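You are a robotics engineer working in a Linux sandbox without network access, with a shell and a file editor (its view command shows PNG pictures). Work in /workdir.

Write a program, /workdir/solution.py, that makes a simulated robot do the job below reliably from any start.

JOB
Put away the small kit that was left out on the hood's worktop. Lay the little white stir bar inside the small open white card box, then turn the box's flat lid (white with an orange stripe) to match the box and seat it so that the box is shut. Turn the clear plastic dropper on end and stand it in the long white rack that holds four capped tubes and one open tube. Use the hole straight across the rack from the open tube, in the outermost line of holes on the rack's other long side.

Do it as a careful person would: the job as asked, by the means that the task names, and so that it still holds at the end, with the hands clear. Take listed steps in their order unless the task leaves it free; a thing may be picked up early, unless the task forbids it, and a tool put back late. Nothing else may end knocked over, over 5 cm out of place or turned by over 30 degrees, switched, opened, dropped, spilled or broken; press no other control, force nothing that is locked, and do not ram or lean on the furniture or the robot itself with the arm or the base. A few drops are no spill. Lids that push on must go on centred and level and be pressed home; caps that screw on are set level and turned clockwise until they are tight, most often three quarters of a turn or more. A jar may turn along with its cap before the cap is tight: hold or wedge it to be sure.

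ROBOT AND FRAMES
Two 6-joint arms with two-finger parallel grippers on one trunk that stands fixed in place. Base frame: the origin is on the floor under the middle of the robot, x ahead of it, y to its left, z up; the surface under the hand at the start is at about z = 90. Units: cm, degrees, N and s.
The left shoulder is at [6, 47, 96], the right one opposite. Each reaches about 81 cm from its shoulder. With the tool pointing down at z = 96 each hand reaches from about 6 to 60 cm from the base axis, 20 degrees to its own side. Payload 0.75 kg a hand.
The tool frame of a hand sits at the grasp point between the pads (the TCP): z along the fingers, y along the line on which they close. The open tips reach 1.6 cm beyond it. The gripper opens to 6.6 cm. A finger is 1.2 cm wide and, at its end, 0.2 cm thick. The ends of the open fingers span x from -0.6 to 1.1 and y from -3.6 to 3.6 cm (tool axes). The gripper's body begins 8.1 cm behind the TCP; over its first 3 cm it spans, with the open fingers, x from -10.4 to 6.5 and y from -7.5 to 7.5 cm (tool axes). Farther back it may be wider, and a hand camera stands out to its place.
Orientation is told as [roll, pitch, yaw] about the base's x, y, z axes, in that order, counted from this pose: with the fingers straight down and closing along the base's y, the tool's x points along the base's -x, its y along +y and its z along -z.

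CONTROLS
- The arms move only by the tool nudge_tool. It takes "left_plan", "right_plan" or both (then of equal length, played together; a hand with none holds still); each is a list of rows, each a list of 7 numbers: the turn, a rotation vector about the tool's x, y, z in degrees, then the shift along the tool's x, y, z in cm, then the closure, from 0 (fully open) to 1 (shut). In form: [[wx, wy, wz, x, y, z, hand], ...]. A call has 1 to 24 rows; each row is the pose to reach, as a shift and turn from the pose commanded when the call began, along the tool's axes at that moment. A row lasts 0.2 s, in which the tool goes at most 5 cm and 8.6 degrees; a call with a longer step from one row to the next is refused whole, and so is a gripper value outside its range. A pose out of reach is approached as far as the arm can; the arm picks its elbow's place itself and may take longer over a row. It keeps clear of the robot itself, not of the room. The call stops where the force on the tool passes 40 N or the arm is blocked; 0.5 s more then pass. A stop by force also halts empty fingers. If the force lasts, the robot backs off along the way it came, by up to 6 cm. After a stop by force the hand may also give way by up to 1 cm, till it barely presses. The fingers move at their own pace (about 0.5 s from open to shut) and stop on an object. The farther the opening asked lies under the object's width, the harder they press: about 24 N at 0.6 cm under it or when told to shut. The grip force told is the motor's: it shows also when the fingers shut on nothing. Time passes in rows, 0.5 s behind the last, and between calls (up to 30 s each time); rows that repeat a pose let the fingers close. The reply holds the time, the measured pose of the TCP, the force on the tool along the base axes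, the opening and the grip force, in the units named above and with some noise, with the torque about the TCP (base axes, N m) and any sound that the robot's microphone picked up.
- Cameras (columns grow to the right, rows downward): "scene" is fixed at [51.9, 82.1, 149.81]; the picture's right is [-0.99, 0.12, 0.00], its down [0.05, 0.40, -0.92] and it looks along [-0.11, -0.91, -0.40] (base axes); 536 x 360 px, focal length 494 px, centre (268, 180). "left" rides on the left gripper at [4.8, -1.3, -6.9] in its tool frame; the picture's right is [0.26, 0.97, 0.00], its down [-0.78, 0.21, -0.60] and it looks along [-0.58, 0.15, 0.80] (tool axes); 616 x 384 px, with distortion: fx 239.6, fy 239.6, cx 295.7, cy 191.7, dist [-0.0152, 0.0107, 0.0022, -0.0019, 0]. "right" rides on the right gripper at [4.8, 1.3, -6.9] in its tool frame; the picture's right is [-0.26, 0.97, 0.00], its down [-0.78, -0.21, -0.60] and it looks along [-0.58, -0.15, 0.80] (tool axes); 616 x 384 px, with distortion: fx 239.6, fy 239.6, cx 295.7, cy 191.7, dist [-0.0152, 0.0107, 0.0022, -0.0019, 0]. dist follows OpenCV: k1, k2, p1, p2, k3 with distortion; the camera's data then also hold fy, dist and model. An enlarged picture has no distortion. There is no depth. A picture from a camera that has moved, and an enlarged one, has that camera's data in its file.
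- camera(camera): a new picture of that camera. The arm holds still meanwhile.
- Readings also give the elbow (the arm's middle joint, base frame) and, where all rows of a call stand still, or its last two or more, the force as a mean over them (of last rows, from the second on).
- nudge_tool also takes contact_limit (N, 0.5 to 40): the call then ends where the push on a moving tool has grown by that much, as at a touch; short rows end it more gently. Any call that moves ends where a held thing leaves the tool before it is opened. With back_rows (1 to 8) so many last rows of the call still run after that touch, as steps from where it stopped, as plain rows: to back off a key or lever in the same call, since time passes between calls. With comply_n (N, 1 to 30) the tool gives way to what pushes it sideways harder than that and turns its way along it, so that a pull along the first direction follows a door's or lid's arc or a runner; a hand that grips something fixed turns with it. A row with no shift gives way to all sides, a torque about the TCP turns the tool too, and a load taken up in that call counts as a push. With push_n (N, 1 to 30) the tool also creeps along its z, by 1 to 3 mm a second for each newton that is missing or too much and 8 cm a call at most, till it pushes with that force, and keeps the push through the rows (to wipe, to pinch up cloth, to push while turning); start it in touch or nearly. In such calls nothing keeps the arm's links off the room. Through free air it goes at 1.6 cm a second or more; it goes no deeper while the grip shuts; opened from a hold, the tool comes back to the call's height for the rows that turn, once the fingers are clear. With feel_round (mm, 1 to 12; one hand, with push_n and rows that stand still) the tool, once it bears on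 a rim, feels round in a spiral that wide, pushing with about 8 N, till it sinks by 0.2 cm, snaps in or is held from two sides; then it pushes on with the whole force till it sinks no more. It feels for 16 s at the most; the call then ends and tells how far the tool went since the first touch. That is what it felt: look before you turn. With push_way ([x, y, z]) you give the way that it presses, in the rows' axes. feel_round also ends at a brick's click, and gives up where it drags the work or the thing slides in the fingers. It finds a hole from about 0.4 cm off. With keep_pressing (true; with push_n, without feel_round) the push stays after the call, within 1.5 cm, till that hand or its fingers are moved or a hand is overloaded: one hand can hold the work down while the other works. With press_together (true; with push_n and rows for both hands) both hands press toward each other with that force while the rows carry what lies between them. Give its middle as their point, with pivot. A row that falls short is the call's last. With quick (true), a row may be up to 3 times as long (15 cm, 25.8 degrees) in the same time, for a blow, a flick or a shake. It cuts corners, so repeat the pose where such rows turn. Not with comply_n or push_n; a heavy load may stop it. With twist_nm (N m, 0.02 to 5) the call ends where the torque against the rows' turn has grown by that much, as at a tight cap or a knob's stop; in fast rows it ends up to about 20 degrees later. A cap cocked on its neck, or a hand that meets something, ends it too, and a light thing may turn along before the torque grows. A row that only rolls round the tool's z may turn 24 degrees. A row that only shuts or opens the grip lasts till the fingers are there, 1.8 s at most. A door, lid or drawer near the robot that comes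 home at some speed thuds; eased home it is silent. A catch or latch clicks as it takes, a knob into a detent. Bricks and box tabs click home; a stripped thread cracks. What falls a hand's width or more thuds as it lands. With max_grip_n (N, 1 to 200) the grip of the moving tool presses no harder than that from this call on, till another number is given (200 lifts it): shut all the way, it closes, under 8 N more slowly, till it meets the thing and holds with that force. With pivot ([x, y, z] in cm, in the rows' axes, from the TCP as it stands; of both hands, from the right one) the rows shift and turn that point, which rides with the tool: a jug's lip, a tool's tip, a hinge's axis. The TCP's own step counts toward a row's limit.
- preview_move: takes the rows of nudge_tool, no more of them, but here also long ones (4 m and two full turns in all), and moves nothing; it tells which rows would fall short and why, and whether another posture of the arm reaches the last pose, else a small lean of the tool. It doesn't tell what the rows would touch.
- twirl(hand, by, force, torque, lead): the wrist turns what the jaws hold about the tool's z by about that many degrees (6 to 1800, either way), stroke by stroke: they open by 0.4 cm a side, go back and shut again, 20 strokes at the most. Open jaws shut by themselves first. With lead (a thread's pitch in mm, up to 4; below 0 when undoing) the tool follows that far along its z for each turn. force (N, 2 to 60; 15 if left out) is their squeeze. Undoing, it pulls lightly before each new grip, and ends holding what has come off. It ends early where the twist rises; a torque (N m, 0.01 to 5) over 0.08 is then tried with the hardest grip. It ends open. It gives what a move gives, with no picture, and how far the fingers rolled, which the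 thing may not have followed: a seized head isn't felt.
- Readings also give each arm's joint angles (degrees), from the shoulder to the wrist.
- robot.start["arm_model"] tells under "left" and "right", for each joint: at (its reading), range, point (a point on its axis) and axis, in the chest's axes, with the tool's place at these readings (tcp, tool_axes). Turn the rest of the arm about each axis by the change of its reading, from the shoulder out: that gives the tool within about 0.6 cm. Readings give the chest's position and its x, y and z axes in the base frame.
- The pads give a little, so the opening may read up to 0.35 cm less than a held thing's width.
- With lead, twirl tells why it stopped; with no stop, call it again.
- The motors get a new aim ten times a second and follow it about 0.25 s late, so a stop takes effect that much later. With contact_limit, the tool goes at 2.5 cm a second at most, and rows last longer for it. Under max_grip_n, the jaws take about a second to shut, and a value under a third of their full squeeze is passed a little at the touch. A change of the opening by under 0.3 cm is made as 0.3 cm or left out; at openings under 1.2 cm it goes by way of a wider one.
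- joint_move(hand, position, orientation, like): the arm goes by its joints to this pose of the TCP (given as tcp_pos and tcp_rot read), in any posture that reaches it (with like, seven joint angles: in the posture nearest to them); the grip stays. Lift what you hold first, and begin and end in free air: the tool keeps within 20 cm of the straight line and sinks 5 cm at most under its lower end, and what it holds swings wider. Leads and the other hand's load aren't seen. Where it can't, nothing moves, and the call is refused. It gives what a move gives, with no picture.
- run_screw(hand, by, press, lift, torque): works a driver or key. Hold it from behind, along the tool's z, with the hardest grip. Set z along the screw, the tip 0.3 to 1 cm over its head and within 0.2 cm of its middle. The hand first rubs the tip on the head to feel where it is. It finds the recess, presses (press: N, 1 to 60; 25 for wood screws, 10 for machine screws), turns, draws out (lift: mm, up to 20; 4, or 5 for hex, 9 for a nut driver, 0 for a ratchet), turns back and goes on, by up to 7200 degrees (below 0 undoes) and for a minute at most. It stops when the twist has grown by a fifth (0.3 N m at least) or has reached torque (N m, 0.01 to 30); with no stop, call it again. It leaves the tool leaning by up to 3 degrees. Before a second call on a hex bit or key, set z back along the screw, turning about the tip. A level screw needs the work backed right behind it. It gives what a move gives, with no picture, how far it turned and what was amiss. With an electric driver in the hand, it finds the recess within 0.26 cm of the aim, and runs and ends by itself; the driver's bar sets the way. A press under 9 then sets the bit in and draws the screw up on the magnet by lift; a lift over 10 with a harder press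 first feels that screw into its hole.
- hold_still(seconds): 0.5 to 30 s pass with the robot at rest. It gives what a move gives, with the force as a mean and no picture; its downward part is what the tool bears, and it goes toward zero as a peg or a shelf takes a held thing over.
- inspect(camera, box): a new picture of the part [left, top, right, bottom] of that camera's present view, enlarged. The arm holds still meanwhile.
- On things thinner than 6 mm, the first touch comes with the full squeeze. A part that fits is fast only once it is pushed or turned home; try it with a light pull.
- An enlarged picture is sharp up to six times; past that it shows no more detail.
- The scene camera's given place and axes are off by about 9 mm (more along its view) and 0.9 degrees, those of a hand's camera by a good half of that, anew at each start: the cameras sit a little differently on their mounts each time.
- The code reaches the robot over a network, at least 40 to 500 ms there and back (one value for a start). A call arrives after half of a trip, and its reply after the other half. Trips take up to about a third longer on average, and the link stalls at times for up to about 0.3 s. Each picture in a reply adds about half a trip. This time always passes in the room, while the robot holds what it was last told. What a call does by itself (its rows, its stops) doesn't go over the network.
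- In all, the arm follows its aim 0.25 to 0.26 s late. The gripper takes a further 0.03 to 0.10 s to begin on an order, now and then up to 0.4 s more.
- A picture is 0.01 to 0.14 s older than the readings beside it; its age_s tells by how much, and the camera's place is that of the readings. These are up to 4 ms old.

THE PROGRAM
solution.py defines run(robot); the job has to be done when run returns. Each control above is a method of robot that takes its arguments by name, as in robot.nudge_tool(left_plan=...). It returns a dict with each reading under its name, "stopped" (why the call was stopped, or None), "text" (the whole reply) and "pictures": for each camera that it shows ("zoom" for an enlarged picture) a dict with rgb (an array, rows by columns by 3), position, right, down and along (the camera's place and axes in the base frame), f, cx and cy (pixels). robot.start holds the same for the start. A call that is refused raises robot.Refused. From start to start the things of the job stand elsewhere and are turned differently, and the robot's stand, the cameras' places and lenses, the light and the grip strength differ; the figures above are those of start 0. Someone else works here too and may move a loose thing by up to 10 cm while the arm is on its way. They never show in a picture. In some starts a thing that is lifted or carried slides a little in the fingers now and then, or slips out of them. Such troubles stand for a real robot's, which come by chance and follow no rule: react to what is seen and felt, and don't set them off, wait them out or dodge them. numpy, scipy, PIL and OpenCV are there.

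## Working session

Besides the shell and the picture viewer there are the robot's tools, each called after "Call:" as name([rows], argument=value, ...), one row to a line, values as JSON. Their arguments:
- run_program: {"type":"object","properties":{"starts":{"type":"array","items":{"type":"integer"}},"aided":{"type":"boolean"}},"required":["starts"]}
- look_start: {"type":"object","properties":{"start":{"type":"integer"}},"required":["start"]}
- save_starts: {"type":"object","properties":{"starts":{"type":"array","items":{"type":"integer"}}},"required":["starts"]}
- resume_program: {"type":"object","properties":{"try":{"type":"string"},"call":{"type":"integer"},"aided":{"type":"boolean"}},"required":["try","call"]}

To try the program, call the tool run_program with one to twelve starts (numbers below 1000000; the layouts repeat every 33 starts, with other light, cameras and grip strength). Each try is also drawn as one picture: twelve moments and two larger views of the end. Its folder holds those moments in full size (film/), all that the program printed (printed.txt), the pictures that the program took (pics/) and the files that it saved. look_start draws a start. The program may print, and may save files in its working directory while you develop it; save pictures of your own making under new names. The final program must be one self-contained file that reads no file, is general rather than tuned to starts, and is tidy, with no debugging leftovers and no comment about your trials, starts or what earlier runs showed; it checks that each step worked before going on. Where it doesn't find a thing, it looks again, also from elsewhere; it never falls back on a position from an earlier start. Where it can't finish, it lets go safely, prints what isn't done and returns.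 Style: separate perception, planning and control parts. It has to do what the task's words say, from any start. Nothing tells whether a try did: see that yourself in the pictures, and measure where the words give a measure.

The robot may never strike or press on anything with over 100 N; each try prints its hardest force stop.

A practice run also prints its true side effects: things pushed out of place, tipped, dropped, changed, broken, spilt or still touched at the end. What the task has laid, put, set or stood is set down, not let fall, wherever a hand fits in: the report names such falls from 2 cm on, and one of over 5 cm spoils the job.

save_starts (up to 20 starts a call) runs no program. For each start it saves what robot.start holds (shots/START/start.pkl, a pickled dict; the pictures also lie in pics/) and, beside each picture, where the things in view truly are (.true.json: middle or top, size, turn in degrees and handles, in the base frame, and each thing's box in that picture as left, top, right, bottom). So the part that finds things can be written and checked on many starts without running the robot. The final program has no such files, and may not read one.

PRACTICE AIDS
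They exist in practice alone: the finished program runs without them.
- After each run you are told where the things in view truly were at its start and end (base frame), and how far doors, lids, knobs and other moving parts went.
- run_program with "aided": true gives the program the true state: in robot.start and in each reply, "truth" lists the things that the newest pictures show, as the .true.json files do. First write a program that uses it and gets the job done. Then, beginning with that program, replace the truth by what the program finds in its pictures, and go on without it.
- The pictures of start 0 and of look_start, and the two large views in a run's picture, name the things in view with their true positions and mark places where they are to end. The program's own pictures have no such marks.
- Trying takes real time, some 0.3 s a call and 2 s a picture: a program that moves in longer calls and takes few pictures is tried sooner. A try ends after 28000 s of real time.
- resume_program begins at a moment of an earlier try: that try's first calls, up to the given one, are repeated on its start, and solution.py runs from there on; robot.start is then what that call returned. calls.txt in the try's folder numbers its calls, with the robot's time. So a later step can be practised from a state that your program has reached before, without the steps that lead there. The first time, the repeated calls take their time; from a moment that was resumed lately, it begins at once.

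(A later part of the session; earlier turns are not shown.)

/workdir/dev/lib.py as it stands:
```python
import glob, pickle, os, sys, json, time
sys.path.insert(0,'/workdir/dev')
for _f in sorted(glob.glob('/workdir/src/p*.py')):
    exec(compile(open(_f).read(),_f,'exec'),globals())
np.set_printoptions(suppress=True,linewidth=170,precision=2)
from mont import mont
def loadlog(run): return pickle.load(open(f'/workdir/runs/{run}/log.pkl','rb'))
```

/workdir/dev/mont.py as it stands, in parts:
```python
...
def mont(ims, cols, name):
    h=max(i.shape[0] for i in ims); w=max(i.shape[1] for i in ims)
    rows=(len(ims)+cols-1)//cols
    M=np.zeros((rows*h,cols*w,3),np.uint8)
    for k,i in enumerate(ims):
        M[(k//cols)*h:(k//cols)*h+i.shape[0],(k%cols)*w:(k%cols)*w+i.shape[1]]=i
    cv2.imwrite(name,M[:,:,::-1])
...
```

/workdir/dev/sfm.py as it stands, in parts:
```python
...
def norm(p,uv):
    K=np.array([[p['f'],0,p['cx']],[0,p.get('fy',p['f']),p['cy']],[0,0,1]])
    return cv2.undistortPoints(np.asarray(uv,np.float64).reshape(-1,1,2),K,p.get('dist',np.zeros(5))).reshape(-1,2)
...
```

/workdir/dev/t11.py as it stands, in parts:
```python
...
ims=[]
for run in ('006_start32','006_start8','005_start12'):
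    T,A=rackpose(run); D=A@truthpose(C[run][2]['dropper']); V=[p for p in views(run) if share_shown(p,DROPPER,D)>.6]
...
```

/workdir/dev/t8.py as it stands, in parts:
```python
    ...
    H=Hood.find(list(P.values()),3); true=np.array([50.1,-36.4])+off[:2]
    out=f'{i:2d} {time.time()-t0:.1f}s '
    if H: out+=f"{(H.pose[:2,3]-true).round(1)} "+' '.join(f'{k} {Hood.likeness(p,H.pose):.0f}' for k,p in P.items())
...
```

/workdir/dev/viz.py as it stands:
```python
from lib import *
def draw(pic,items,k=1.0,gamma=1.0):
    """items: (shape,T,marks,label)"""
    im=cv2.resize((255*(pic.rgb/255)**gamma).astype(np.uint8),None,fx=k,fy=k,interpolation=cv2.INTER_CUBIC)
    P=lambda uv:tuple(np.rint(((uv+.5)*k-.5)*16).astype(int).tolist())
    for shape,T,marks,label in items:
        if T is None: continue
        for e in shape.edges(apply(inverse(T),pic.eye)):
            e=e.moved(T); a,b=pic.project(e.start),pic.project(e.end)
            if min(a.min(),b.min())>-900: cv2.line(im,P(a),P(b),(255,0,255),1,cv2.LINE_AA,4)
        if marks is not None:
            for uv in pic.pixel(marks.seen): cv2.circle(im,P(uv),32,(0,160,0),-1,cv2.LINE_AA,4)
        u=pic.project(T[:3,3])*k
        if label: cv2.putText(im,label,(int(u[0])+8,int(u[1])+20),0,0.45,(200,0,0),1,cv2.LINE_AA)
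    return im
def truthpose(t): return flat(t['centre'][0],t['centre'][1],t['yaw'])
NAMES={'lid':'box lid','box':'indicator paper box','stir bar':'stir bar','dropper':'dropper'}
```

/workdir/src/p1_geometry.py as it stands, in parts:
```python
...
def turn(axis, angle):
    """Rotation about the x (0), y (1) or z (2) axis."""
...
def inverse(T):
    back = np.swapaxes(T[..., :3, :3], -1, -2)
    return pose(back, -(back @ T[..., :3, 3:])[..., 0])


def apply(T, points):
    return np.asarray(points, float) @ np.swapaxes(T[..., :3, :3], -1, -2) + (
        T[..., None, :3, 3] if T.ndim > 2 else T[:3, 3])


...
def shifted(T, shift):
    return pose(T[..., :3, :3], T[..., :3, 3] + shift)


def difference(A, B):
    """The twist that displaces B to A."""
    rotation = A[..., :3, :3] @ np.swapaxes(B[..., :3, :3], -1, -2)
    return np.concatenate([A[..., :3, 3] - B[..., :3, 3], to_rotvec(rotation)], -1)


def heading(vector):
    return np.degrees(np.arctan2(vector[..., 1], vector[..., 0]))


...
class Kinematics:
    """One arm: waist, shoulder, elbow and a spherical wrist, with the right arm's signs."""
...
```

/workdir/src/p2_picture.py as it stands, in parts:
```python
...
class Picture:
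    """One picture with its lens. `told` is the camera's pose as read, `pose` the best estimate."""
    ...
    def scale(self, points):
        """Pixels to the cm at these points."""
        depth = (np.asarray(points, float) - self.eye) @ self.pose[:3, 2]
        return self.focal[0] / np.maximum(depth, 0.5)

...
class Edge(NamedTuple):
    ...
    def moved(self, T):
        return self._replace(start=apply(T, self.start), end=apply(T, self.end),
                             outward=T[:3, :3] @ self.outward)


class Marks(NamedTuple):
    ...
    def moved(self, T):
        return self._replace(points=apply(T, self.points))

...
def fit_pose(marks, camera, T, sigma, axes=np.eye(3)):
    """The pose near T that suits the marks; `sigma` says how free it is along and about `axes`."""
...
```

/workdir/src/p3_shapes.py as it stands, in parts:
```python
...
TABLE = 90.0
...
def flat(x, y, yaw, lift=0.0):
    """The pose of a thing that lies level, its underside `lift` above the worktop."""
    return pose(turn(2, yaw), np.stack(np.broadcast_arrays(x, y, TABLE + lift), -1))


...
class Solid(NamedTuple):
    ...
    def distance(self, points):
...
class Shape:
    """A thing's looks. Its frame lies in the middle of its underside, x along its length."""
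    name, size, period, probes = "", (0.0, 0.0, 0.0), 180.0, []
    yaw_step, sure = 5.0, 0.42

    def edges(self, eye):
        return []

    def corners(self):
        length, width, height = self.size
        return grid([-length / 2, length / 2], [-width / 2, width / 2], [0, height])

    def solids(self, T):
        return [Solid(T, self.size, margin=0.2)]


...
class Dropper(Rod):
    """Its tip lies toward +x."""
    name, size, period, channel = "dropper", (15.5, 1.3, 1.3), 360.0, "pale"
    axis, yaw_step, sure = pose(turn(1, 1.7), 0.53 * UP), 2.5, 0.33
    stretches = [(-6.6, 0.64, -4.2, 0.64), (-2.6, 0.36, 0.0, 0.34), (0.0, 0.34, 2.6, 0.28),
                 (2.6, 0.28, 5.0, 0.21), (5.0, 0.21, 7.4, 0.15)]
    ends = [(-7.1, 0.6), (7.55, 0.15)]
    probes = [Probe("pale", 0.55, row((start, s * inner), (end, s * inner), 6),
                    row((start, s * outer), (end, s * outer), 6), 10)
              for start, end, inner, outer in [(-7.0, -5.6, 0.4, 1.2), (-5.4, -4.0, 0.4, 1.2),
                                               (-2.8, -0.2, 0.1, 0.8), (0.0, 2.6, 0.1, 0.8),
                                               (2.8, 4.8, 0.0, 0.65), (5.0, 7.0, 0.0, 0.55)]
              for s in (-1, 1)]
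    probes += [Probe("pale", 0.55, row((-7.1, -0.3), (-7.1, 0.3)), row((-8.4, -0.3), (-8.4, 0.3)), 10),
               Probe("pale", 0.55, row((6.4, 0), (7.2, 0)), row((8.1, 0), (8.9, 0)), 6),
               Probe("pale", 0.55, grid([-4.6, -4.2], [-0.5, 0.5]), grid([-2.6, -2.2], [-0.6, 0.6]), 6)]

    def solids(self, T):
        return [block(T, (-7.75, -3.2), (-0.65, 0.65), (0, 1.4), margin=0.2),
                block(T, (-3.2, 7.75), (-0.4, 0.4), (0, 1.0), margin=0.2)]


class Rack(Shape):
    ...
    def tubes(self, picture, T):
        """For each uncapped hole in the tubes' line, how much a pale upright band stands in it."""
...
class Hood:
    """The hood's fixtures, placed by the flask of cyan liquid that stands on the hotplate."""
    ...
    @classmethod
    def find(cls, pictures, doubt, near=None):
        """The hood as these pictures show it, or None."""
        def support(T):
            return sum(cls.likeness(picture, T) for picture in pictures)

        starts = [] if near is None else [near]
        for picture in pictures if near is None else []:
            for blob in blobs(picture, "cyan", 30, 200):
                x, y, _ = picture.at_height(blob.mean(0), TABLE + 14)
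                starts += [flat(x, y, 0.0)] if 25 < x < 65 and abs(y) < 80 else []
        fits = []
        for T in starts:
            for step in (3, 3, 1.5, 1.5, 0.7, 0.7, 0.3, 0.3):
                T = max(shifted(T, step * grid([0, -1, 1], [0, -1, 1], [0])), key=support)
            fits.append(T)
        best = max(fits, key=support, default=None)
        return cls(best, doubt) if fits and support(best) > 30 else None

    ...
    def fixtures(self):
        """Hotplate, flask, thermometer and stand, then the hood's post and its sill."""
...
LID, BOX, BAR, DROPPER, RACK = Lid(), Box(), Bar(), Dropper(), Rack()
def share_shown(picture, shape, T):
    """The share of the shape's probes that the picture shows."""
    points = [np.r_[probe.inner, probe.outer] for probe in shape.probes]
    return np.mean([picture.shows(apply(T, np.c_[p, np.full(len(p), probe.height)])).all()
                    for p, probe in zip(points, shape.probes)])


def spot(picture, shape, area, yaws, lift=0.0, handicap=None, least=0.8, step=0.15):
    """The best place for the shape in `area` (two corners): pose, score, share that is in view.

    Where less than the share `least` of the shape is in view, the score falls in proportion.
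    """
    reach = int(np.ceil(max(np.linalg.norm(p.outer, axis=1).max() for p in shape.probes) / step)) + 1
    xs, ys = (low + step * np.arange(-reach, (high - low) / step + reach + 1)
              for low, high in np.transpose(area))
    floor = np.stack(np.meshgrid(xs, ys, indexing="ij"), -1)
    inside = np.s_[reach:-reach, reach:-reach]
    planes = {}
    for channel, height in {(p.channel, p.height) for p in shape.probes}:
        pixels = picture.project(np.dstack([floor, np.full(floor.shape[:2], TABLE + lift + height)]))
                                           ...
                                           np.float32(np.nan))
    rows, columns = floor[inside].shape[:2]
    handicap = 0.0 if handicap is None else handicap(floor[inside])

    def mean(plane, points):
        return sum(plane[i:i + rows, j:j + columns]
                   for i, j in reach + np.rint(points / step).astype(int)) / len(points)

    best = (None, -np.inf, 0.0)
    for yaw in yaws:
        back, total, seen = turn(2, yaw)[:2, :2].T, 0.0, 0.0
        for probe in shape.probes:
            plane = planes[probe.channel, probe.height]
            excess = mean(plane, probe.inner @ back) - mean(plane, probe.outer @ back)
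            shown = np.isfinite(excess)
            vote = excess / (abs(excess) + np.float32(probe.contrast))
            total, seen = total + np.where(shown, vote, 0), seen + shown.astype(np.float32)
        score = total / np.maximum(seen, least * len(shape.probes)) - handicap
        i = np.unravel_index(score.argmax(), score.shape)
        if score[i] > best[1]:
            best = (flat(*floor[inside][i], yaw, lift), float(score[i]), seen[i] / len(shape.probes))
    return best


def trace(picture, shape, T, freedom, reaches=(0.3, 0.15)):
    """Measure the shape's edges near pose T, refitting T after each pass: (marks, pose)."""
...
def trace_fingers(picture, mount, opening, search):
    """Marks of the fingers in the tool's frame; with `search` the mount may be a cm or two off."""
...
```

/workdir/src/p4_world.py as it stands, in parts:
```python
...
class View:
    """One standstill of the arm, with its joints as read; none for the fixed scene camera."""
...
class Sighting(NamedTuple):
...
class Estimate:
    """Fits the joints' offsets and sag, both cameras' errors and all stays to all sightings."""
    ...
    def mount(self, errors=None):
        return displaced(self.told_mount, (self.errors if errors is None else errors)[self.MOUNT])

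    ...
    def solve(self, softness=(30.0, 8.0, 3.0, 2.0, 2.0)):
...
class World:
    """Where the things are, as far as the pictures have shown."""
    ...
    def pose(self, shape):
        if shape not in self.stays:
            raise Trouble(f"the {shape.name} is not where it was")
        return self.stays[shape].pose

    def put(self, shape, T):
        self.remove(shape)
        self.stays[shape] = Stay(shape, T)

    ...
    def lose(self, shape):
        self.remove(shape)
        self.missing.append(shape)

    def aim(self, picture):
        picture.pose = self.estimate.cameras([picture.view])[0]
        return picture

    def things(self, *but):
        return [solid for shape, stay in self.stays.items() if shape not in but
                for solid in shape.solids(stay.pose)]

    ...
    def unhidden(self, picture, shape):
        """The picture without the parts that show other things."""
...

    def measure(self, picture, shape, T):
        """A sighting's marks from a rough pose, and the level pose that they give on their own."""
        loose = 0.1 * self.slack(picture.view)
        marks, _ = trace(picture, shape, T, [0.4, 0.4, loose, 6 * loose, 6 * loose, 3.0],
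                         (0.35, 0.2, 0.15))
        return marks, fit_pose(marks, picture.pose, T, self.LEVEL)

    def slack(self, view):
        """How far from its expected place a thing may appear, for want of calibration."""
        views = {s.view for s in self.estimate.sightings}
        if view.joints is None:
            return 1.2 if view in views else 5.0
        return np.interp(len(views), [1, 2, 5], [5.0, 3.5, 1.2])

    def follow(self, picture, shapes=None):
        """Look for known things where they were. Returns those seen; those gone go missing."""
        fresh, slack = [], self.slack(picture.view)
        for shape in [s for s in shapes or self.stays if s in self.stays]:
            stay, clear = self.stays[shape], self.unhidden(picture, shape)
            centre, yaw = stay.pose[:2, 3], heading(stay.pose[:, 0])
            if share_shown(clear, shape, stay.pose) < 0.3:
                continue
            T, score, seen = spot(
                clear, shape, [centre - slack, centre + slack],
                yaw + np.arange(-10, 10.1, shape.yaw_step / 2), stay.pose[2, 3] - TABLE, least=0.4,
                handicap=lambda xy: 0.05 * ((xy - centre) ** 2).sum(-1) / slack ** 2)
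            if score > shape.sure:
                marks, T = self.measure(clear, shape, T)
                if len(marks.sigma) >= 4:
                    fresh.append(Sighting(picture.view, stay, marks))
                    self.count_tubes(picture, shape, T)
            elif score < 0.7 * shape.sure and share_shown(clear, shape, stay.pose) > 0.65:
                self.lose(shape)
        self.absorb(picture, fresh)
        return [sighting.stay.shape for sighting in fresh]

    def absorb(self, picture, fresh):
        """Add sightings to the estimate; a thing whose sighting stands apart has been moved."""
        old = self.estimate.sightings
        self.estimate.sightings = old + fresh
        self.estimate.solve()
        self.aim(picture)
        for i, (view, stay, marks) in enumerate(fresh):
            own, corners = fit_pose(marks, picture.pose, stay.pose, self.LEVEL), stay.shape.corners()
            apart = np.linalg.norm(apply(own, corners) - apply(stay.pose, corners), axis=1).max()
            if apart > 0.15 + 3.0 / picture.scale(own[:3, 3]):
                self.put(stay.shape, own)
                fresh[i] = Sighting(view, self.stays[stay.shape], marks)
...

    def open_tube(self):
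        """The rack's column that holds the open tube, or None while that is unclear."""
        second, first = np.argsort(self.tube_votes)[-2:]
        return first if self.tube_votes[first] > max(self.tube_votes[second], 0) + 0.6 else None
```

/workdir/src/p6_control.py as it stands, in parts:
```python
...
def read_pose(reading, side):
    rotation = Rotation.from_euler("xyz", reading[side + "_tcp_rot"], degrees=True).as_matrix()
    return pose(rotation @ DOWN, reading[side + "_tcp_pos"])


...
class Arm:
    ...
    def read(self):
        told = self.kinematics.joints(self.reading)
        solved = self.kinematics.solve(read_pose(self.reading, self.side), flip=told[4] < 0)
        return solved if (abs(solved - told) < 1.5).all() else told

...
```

View /workdir/tmp/a.png

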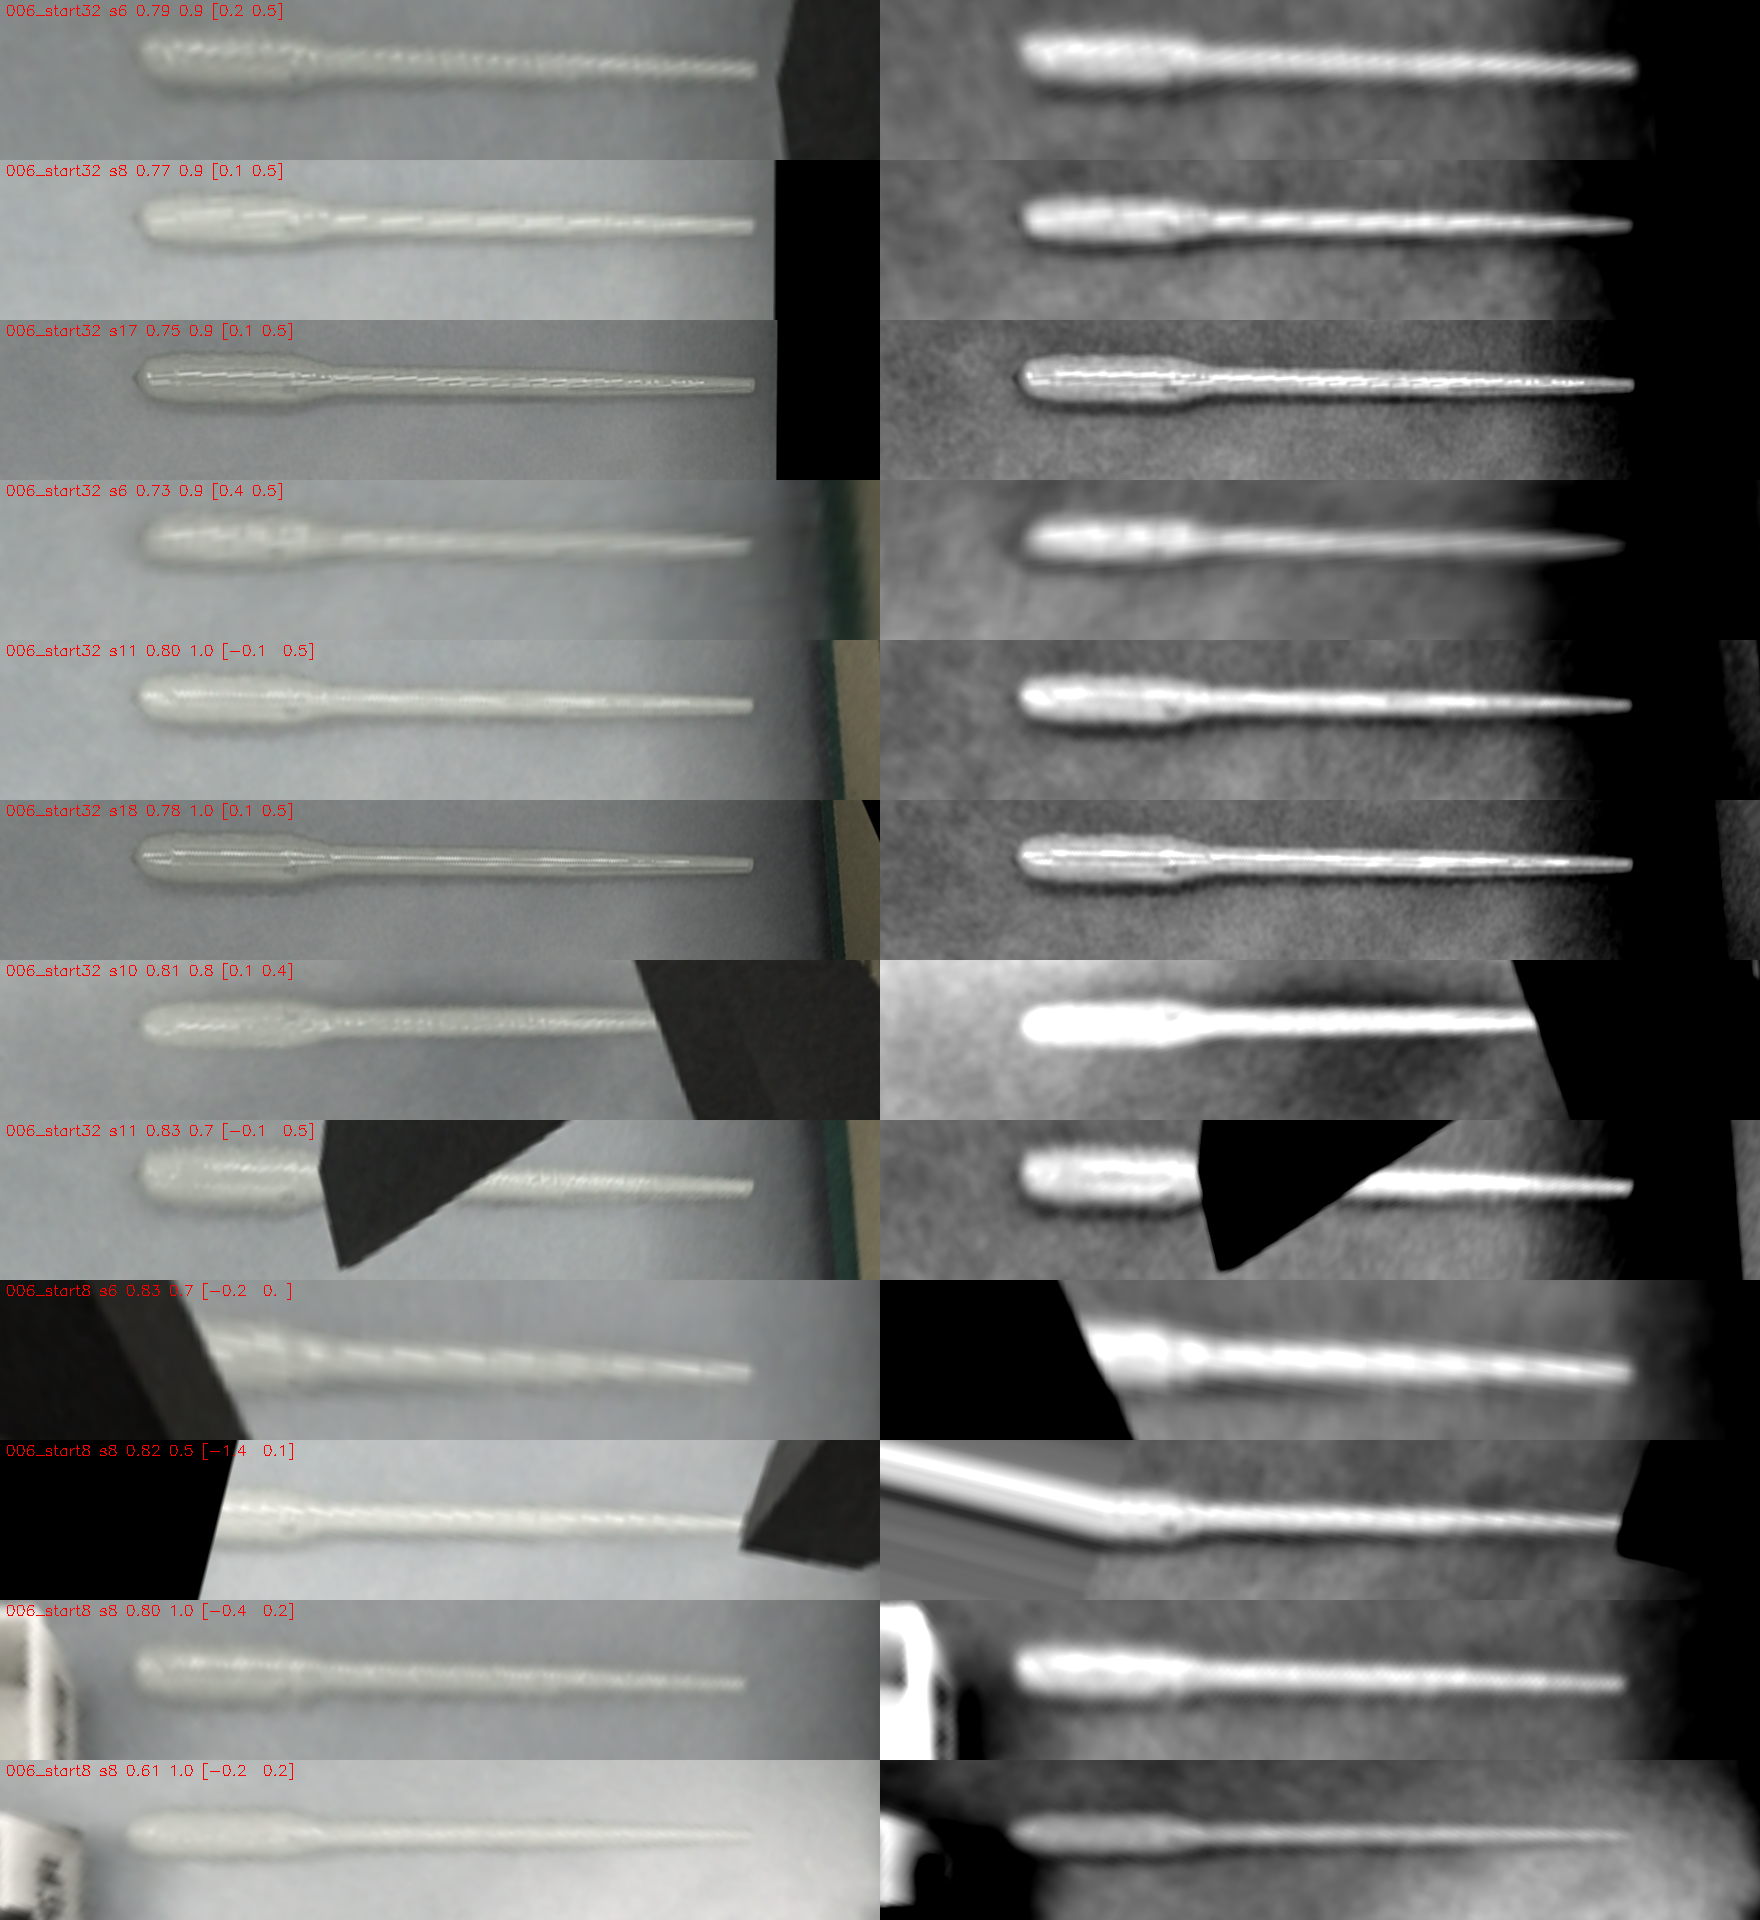

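```bash
cd /workdir && python - <<'E'
p='src/p3_shapes.py'; s=open(p).read()
s=s.replace('''def spot(picture, shape, area, yaws, lift=0.0, handicap=None, least=0.8, step=0.15):
    """The best place for the shape in `area` (two corners): pose, score, share that is in view.

    Where less than the share `least` of the shape is in view, the score falls in proportion.
    """''','''class Match(NamedTuple):
    """A place for a shape, the share of its probes that are in view there, and their mean vote."""
    pose: np.ndarray
    seen: float
    score: float


def spot(picture, shape, area, yaws, lift=0.0, handicap=None, benefit=0.1, step=0.15):
    """The best Match within `area` (two corners); a hidden probe's vote is `benefit`."""''')
s=s.replace('''    best = (None, -np.inf, 0.0)
''','''    best, match, count = -np.inf, None, len(shape.probes)
''')
s=s.replace('''        score = total / np.maximum(seen, least * len(shape.probes)) - handicap
        i = np.unravel_index(score.argmax(), score.shape)
        if score[i] > best[1]:
            best = (flat(*floor[inside][i], yaw, lift), float(score[i]), seen[i] / len(shape.probes))
    return best
''','''        merit = (total + benefit * (count - seen)) / count - handicap
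        i = np.unravel_index(merit.argmax(), merit.shape)
        if merit[i] > best:
            best = merit[i]
            match = Match(flat(*floor[inside][i], yaw, lift), seen[i] / count, total[i] / max(seen[i], 1))
    return match


def spot_near(picture, shape, T, slack, sweep=10.0):
    """The best Match within `slack` cm and `sweep` degrees of pose T."""
    centre = T[:2, 3]
    yaws = heading(T[:, 0]) + np.linspace(-sweep, sweep, 1 + 2 * round(2 * sweep / shape.yaw_step))
    return spot(picture, shape, [centre - slack, centre + slack], yaws, T[2, 3] - TABLE,
                lambda xy: 0.04 * ((xy - centre) ** 2).sum(-1) / slack ** 2, benefit=0.3)
''')
s=s.replace("yaw_step, sure = 5.0, 0.42","yaw_step, sure = 5.0, 0.45")
s=s.replace("    axis, yaw_step, sure = pose(turn(1, 1.7), 0.53 * UP), 2.5, 0.33\n","    axis, yaw_step = pose(turn(1, 1.7), 0.53 * UP), 2.5\n")
open(p,'w').write(s)

p='src/p4_world.py'; s=open(p).read()
a=s.index('    def measure(self, picture'); b=s.index('    def open_tube(self)')
s=s[:a]+'''    def slack(self, view):
        """How far from its expected place a thing may appear, for want of calibration."""
        views = {s.view for s in self.estimate.sightings}
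        if view.joints is None:
            return 1.2 if view in views else 5.0
        return np.interp(len(views), [1, 2, 5], [5.0, 3.5, 1.2])

    def follow(self, picture, shapes=None, strict=True):
        """Look for known things where they were and return those seen; those gone go missing."""
        fresh, slack = [], self.slack(picture.view)
        for shape in [s for s in shapes or self.stays if s in self.stays]:
            stay, clear = self.stays[shape], self.unhidden(picture, shape)
            shown = share_shown(clear, shape, stay.pose)
            if shown < 0.3:
                continue
            match = spot_near(clear, shape, stay.pose, slack)
            if match.score > shape.sure and match.seen > (0.3 if slack < 2 else 0.6):
                tilt = 0.1 * slack
                marks, T = trace(clear, shape, match.pose, [0.4, 0.4, tilt, 6 * tilt, 6 * tilt, 3],
                                 (0.35, 0.2, 0.15))
                if len(marks.sigma) >= 4:
                    fresh.append(Sighting(picture.view, stay, marks))
                if shape is RACK:
                    for column, vote in RACK.tubes(picture, T).items():
                        self.tube_votes[column] += vote
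            elif strict and shown > 0.65 and match.score * match.seen < 0.8 * shape.sure * shown:
                self.lose(shape)
        if fresh:
            self.absorb(picture, fresh)
        return [sighting.stay.shape for sighting in fresh]

    def absorb(self, picture, fresh):
        """Add sightings to the estimate; a thing whose sighting stands apart has been moved."""
        old = self.estimate.sightings
        self.estimate.sightings = old + fresh
        self.estimate.solve()
        self.aim(picture)
        for i, (view, stay, marks) in enumerate(fresh):
            own, corners = fit_pose(marks, picture.pose, stay.pose, self.LEVEL), stay.shape.corners()
            apart = np.linalg.norm(apply(own, corners) - apply(stay.pose, corners), axis=1).max()
            if apart > 0.15 + 3.0 / picture.scale(own[:3, 3]):
                self.put(stay.shape, own)
                fresh[i] = Sighting(view, self.stays[stay.shape], marks)
        self.estimate.sightings = old + fresh
        self.estimate.solve((3.0, 2.0, 2.0))
        self.aim(picture)

    def candidate(self, clear, shape):
        """The likeliest place of a missing thing in one picture."""
        area = self.hood.area() + [[-4, -3], [10 if shape is RACK else 4, 8]]
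        solids = self.hood.fixtures()[:1] + self.things(shape)
        wrong = [place for other, place in self.refuted if other is shape]

        def handicap(xy):
            points = np.dstack([xy, np.full(xy.shape[:2], TABLE + 0.1)])
            taken = np.min([solid.distance(points) + solid.margin for solid in solids], axis=0) < 0.3
            return taken + sum(0.25 * (np.linalg.norm(xy - place, axis=2) < 2.5) for place in wrong)

        return spot(clear, shape, area, np.arange(0, shape.period, shape.yaw_step),
                    handicap=handicap, step=0.18).pose

    def search(self, pictures, shapes=None):
        """Take up those missing things on which the pictures agree."""
        for shape in [s for s in shapes or self.missing if s in self.missing]:
            clears, best = [self.unhidden(picture, shape) for picture in pictures], (0.05, None)
            for T in [self.candidate(clear, shape) for clear in clears]:
                matches = [spot_near(c, shape, T, self.slack(c.view), 6.0) for c in clears]
                votes = [m.seen ** 2 * (m.score - shape.sure) for m in matches]
                if sum(votes) > best[0] and max(m.seen for m in matches) > 0.6:
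                    best = (sum(votes), matches[np.argmax(votes)].pose, np.argsort(votes)[::-1])
            if best[1] is not None:
                self.put(shape, best[1])
                for i in best[2]:
                    self.follow(pictures[i], [shape], strict=False)

'''+s[b:]
open(p,'w').write(s)
E
cd dev; cat > t10.py <<'E'
# offline: feed the tracker with the pictures of a logged run
from viz import *
def feed(run,side='right'):
    L=loadlog(run); S=L[0][2]; truth={}
    for n,k,r in L:
        for t in r.get('truth',[]): truth.setdefault(t['name'],t)
    P={k:Picture(v) for k,v in S['pictures'].items()}; K=Kinematics(S,side)
    E=Estimate(K,inverse(read_pose(S,side))@P[side].told,P['scene'].told); E.fingers=trace_fingers(P[side],E.mount(),6.6,True); E.solve()
    W=World(E,Hood.find(list(P.values()),3)); wide=[]
    for n,k,r in L[1:]:
        if n not in('camera','inspect') or k['camera']!=side: continue
        p=Picture(r['pictures'][side if n=='camera' else 'zoom']); t0=time.time()
        if n=='camera': view=View(K.solve(p.told@inverse(E.told_mount))); wide.append(p)
        p.view=view; old=dict(W.stays)
        if len(wide)<5: continue
        seen=W.follow(p)
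        if n=='camera' and len(wide)==5: W.search(wide,[LID,RACK,BOX]); W.hood=Hood.find([W.aim(w) for w in wide],0,W.hood.pose); W.search(wide)
        print(n[:3],f'{time.time()-t0:.1f}s',[s.name for s in seen],'NEW',[s.name for s in W.stays if W.stays[s] is not old.get(s)],'LOST',[s.name for s in old if s not in W.stays],
          *[difference(st.pose,truthpose(truth[NAMES[s.name]]))[[0,1,5]].round(1) for s,st in W.stays.items() if s.name in NAMES])
    print(W.tube_votes,W.open_tube())
feed('006_start8'); feed('006_start32','left')
E
python t10.py
```

```text
cam 11.2s [] NEW ['lid', 'rack', 'box', 'dropper', 'stir bar'] LOST [] [ 0.5 -0.3 -0.3] [   0.5   -0.4 -180. ] [ 0.8  3.3 -1.4] [-0.7  0.2  0.1]
ins 0.2s ['rack'] NEW [] LOST [] [ 0.5 -0.4 -0.3] [   0.5   -0.4 -180. ] [ 0.8  3.3 -1.4] [-0.6  0.1  0.1]
cam 0.2s ['lid', 'rack', 'box', 'dropper', 'stir bar'] NEW [] LOST [] [ 0.5 -0.4 -0.4] [  0.6  -0.5 179.9] [ 0.8  4.  -0.9] [-0.9  0.3 -0. ]
ins 0.2s ['rack'] NEW [] LOST [] [ 0.5 -0.4 -0.4] [  0.6  -0.5 179.9] [ 0.8  4.  -0.9] [-0.9  0.3 -0. ]
cam 0.2s ['lid', 'rack', 'box', 'dropper'] NEW ['dropper'] LOST [] [ 0.6 -0.3 -0.4] [  0.6  -0.4 180. ] [-0.8  0.4 -0. ] [ 0.8  1.7 -0.9]
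ins 0.2s ['lid', 'box'] NEW [] LOST [] [ 0.6 -0.3 -0.4] [  0.6  -0.4 179.9] [-0.8  0.4 -0. ] [ 0.8  1.7 -0.9]
cam 0.2s ['rack', 'box'] NEW [] LOST [] [ 0.6 -0.3 -0.4] [  0.6  -0.4 180. ] [-0.8  0.4  0. ] [ 0.8  1.7 -0.9]
ins 0.2s ['box'] NEW [] LOST [] [ 0.6 -0.3 -0.4] [  0.6  -0.4 180. ] [-0.8  0.4  0. ] [ 0.8  1.7 -0.9]
cam 0.2s ['rack', 'box', 'stir bar', 'dropper'] NEW [] LOST [] [ 0.5 -0.2 -0.3] [   0.6   -0.2 -179.9] [ 0.4 -0.2  0.2] [ 0.7  1.6 -0.8]
ins 0.1s ['stir bar'] NEW [] LOST [] [ 0.5 -0.2 -0.3] [   0.6   -0.2 -179.9] [ 0.4 -0.2  0.2] [ 0.7  1.6 -0.9]
cam 0.2s ['lid', 'box', 'dropper'] NEW [] LOST [] [ 0.5 -0.2 -0.2] [   0.6   -0.2 -179.8] [ 0.4 -0.2  0.2] [ 0.7  1.2 -0.9]
ins 0.2s ['dropper'] NEW [] LOST [] [ 0.4 -0.2 -0.1] [   0.5   -0.2 -179.7] [ 0.3 -0.2  0.3] [ 0.5 -0.2 -0.7]
[-0.23 -0.33 -1.1  -0.57 -1.34 -2.59  4.3   0.    0.    0.    0.   -1.06] 6
cam 11.8s [] NEW ['lid', 'rack', 'box', 'dropper', 'stir bar'] LOST [] [0.6 0.8 0.3] [   0.6    0.8 -179.5] [0.7 0.6 1.7] [0.7 0.7 0.4]
ins 0.2s ['rack'] NEW [] LOST [] [0.6 0.8 0.3] [   0.6    0.8 -179.5] [0.6 0.6 1.7] [0.7 0.7 0.4]
cam 0.2s ['rack', 'dropper', 'stir bar'] NEW ['dropper'] LOST [] [0.6 0.7 0.3] [   0.6    0.7 -179.5] [0.7 0.5 0.4] [0.9 2.4 0.8]
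ins 0.2s ['rack'] NEW [] LOST [] [0.6 0.7 0.3] [   0.6    0.7 -179.5] [0.7 0.5 0.4] [0.9 2.4 0.8]
cam 0.3s ['lid', 'rack', 'box', 'dropper'] NEW [] LOST [] [0.6 0.7 0.4] [   0.6    0.7 -179.4] [0.7 0.5 0.4] [0.8 2.3 1. ]
ins 0.2s ['lid'] NEW [] LOST [] [0.5 0.7 0.4] [   0.6    0.7 -179.4] [0.7 0.5 0.4] [0.8 2.3 1. ]
cam 0.3s ['rack', 'box', 'dropper'] NEW [] LOST [] [0.4 0.7 0.4] [   0.4    0.7 -179.3] [0.5 0.5 0.4] [0.7 2.4 1.3]
ins 0.2s ['box'] NEW [] LOST [] [0.4 0.7 0.4] [   0.4    0.7 -179.3] [0.5 0.5 0.4] [0.7 2.4 1.3]
cam 0.2s ['stir bar'] NEW [] LOST [] [0.4 0.7 0.5] [   0.4    0.7 -179.2] [0.6 0.4 0.4] [0.7 2.4 1.4]
ins 0.2s ['stir bar'] NEW [] LOST [] [0.4 0.7 0.5] [   0.5    0.7 -179.3] [0.6 0.5 0.5] [0.7 2.4 1.3]
cam 0.3s ['rack', 'box', 'stir bar', 'dropper'] NEW ['dropper'] LOST [] [0.4 0.6 0.5] [   0.5    0.7 -179.3] [0.5 0.5 0.5] [0.7 4.1 2.1]
ins 0.2s ['box', 'dropper'] NEW [] LOST [] [0.4 0.7 0.5] [   0.5    0.7 -179.2] [0.6 0.5 0.6] [0.7 3.5 2.2]
[-1.31 -1.1  -1.9  -3.29 -3.08 -3.6   4.48  0.    0.    0.    0.    0.33] 6
```

```bash
cd /workdir/dev; sed -i 's/^feed(.*//; s/    print(W.tube_votes,W.open_tube())/    return W,wide,truth/' t10.py; cat > t12.py <<'E'
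from t10 import *
W,wide,truth=feed('006_start32','left'); ims=[]
for p in wide[:9]:
    c=W.unhidden(p,DROPPER); im=draw(p,[(s,st.pose,None,'') for s,st in W.stays.items()]); im[c.free<.5]=im[c.free<.5]*[1,.5,.5]
    m=spot_near(c,DROPPER,shifted(truthpose(truth['dropper']),[.6,.5,0]),1.2); m2=spot_near(c,DROPPER,W.pose(DROPPER),1.2)
    cv2.putText(im,f'{m.seen:.2f} {m.score:.2f} | {m2.seen:.2f} {m2.score:.2f}',(5,20),0,.6,(0,0,255),2); ims.append(im)
mont(ims,3,'/workdir/tmp/a.png')
E
python t12.py >/dev/null
```

```text
(no output)
```

View /workdir/tmp/a.png

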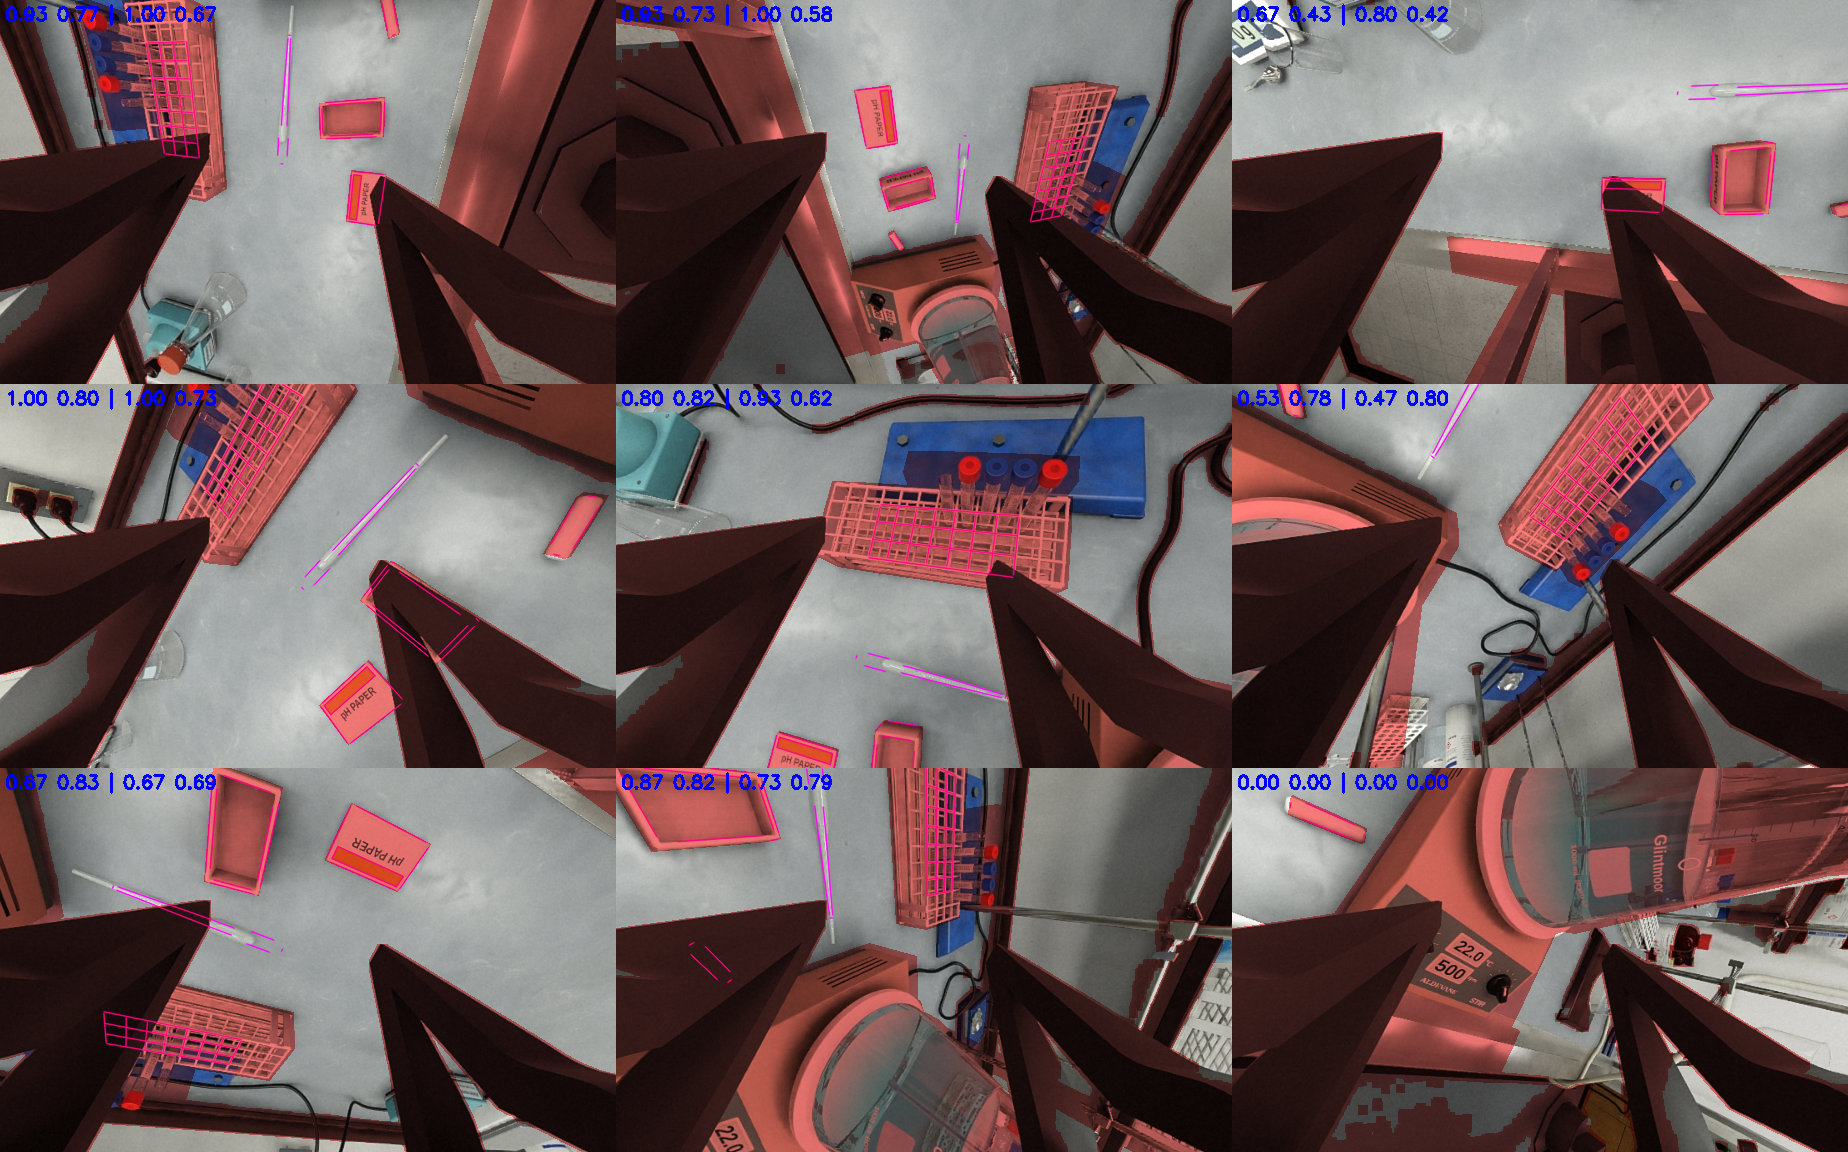

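```bash
cd /workdir && python - <<'E'
p='src/p3_shapes.py'; s=open(p).read()
s=s.replace('''    centre = T[:2, 3]
    yaws =''','''    centre, slack = T[:2, 3], max(slack, shape.play)
    yaws =''')
s=s.replace("benefit=0.3)","benefit=0.6)")
s=s.replace("    yaw_step, sure = 5.0, 0.45\n","    yaw_step, play, sure = 5.0, 0.0, 0.45\n")
s=s.replace("    axis, yaw_step = pose(turn(1, 1.7), 0.53 * UP), 2.5\n","    axis, yaw_step, play = pose(turn(1, 1.7), 0.53 * UP), 2.5, 3.5\n")
open(p,'w').write(s)
E
cd dev; python -c "
from t10 import *
feed('006_start8'); feed('006_start32','left')"
```

```text
cam 12.8s [] NEW ['lid', 'rack', 'box', 'dropper', 'stir bar'] LOST [] [ 0.5 -0.3 -0.3] [   0.5   -0.4 -180. ] [ 0.7  3.5 -0.5] [-0.6  0.2  0.1]
ins 0.2s ['rack'] NEW [] LOST [] [ 0.5 -0.3 -0.3] [   0.5   -0.4 -180. ] [ 0.7  3.5 -0.5] [-0.5  0.1  0. ]
cam 0.3s ['lid', 'rack', 'box', 'dropper', 'stir bar'] NEW ['dropper'] LOST [] [ 0.5 -0.3 -0.4] [  0.5  -0.4 179.9] [-0.7  0.2  0. ] [ 0.7  4.9 -0.3]
ins 0.2s ['rack'] NEW [] LOST [] [ 0.5 -0.3 -0.4] [  0.5  -0.4 179.9] [-0.7  0.2  0. ] [ 0.7  4.9 -0.3]
cam 0.3s ['lid', 'rack', 'box', 'dropper'] NEW [] LOST [] [ 0.5 -0.2 -0.3] [   0.5   -0.2 -179.9] [-0.7  0.4  0.1] [ 0.6  2.  -0.4]
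ins 0.2s ['lid', 'box'] NEW [] LOST [] [ 0.5 -0.2 -0.3] [   0.5   -0.2 -179.9] [-0.7  0.4  0.2] [ 0.6  2.  -0.4]
cam 0.2s ['rack', 'box'] NEW [] LOST [] [ 0.5 -0.2 -0.2] [   0.5   -0.2 -179.9] [-0.8  0.5  0.2] [ 0.6  2.1 -0.3]
ins 0.2s ['box'] NEW [] LOST [] [ 0.5 -0.2 -0.2] [   0.5   -0.2 -179.9] [-0.7  0.5  0.2] [ 0.6  2.1 -0.3]
cam 0.3s ['rack', 'box', 'stir bar', 'dropper'] NEW [] LOST [] [ 0.4 -0.1 -0.1] [   0.4   -0.1 -179.7] [ 0.3 -0.1  0.3] [ 0.6  1.9 -0.2]
ins 0.2s ['stir bar'] NEW [] LOST [] [ 0.4 -0.1 -0.1] [   0.4   -0.1 -179.7] [ 0.3 -0.1  0.4] [ 0.6  1.9 -0.2]
cam 0.2s ['lid', 'box', 'dropper'] NEW [] LOST [] [ 0.5 -0.1 -0.2] [   0.5   -0.1 -179.8] [ 0.4 -0.1  0.3] [ 0.8  3.7 -0.8]
ins 0.2s ['dropper'] NEW ['dropper'] LOST [] [ 0.5 -0.1 -0.2] [   0.5   -0.1 -179.8] [ 0.4 -0.1  0.3] [0.5 5.  1.1]
cam 13.5s [] NEW ['lid', 'rack', 'box', 'dropper', 'stir bar'] LOST [] [ 0.6  0.6 -0. ] [   0.6    0.6 -179.8] [0.4 4.9 6.3] [0.6 0.5 0.1]
ins 0.2s ['rack'] NEW [] LOST [] [ 0.6  0.6 -0. ] [   0.6    0.6 -179.8] [0.3 4.9 6.3] [0.6 0.5 0.1]
cam 0.3s ['rack', 'dropper', 'stir bar'] NEW ['dropper'] LOST [] [ 0.6  0.6 -0. ] [   0.6    0.5 -179.8] [0.6 0.3 0.1] [0.8 2.7 1.2]
ins 0.2s ['rack'] NEW [] LOST [] [ 0.6  0.6 -0. ] [   0.6    0.5 -179.8] [0.6 0.3 0.1] [0.8 2.7 1.1]
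cam 0.3s ['lid', 'rack', 'box', 'dropper'] NEW [] LOST [] [0.6 0.6 0.1] [   0.6    0.5 -179.7] [0.6 0.4 0.2] [0.7 2.3 1.1]
ins 0.2s ['lid'] NEW [] LOST [] [0.6 0.6 0.1] [   0.6    0.5 -179.7] [0.6 0.4 0.2] [0.7 2.3 1.1]
cam 0.3s ['rack', 'box', 'dropper'] NEW [] LOST [] [0.4 0.5 0.2] [   0.4    0.5 -179.6] [0.5 0.4 0.1] [0.6 2.2 1.1]
ins 0.2s ['box'] NEW [] LOST [] [0.4 0.5 0.2] [   0.4    0.5 -179.6] [0.5 0.4 0.1] [0.6 2.2 1.1]
cam 0.2s ['stir bar'] NEW [] LOST [] [0.4 0.5 0.3] [   0.4    0.5 -179.5] [0.5 0.3 0.2] [0.6 2.2 1.3]
ins 0.2s ['stir bar'] NEW [] LOST [] [0.4 0.5 0.2] [   0.4    0.5 -179.5] [0.5 0.3 0.3] [0.6 2.2 1.2]
cam 0.3s ['rack', 'box', 'stir bar', 'dropper'] NEW [] LOST [] [0.4 0.5 0.3] [   0.4    0.5 -179.5] [0.5 0.4 0.3] [0.6 2.2 1.1]
ins 0.2s ['box', 'dropper'] NEW [] LOST [] [0.4 0.6 0.3] [   0.5    0.6 -179.4] [0.5 0.4 0.3] [0.6 1.1 1. ]
```

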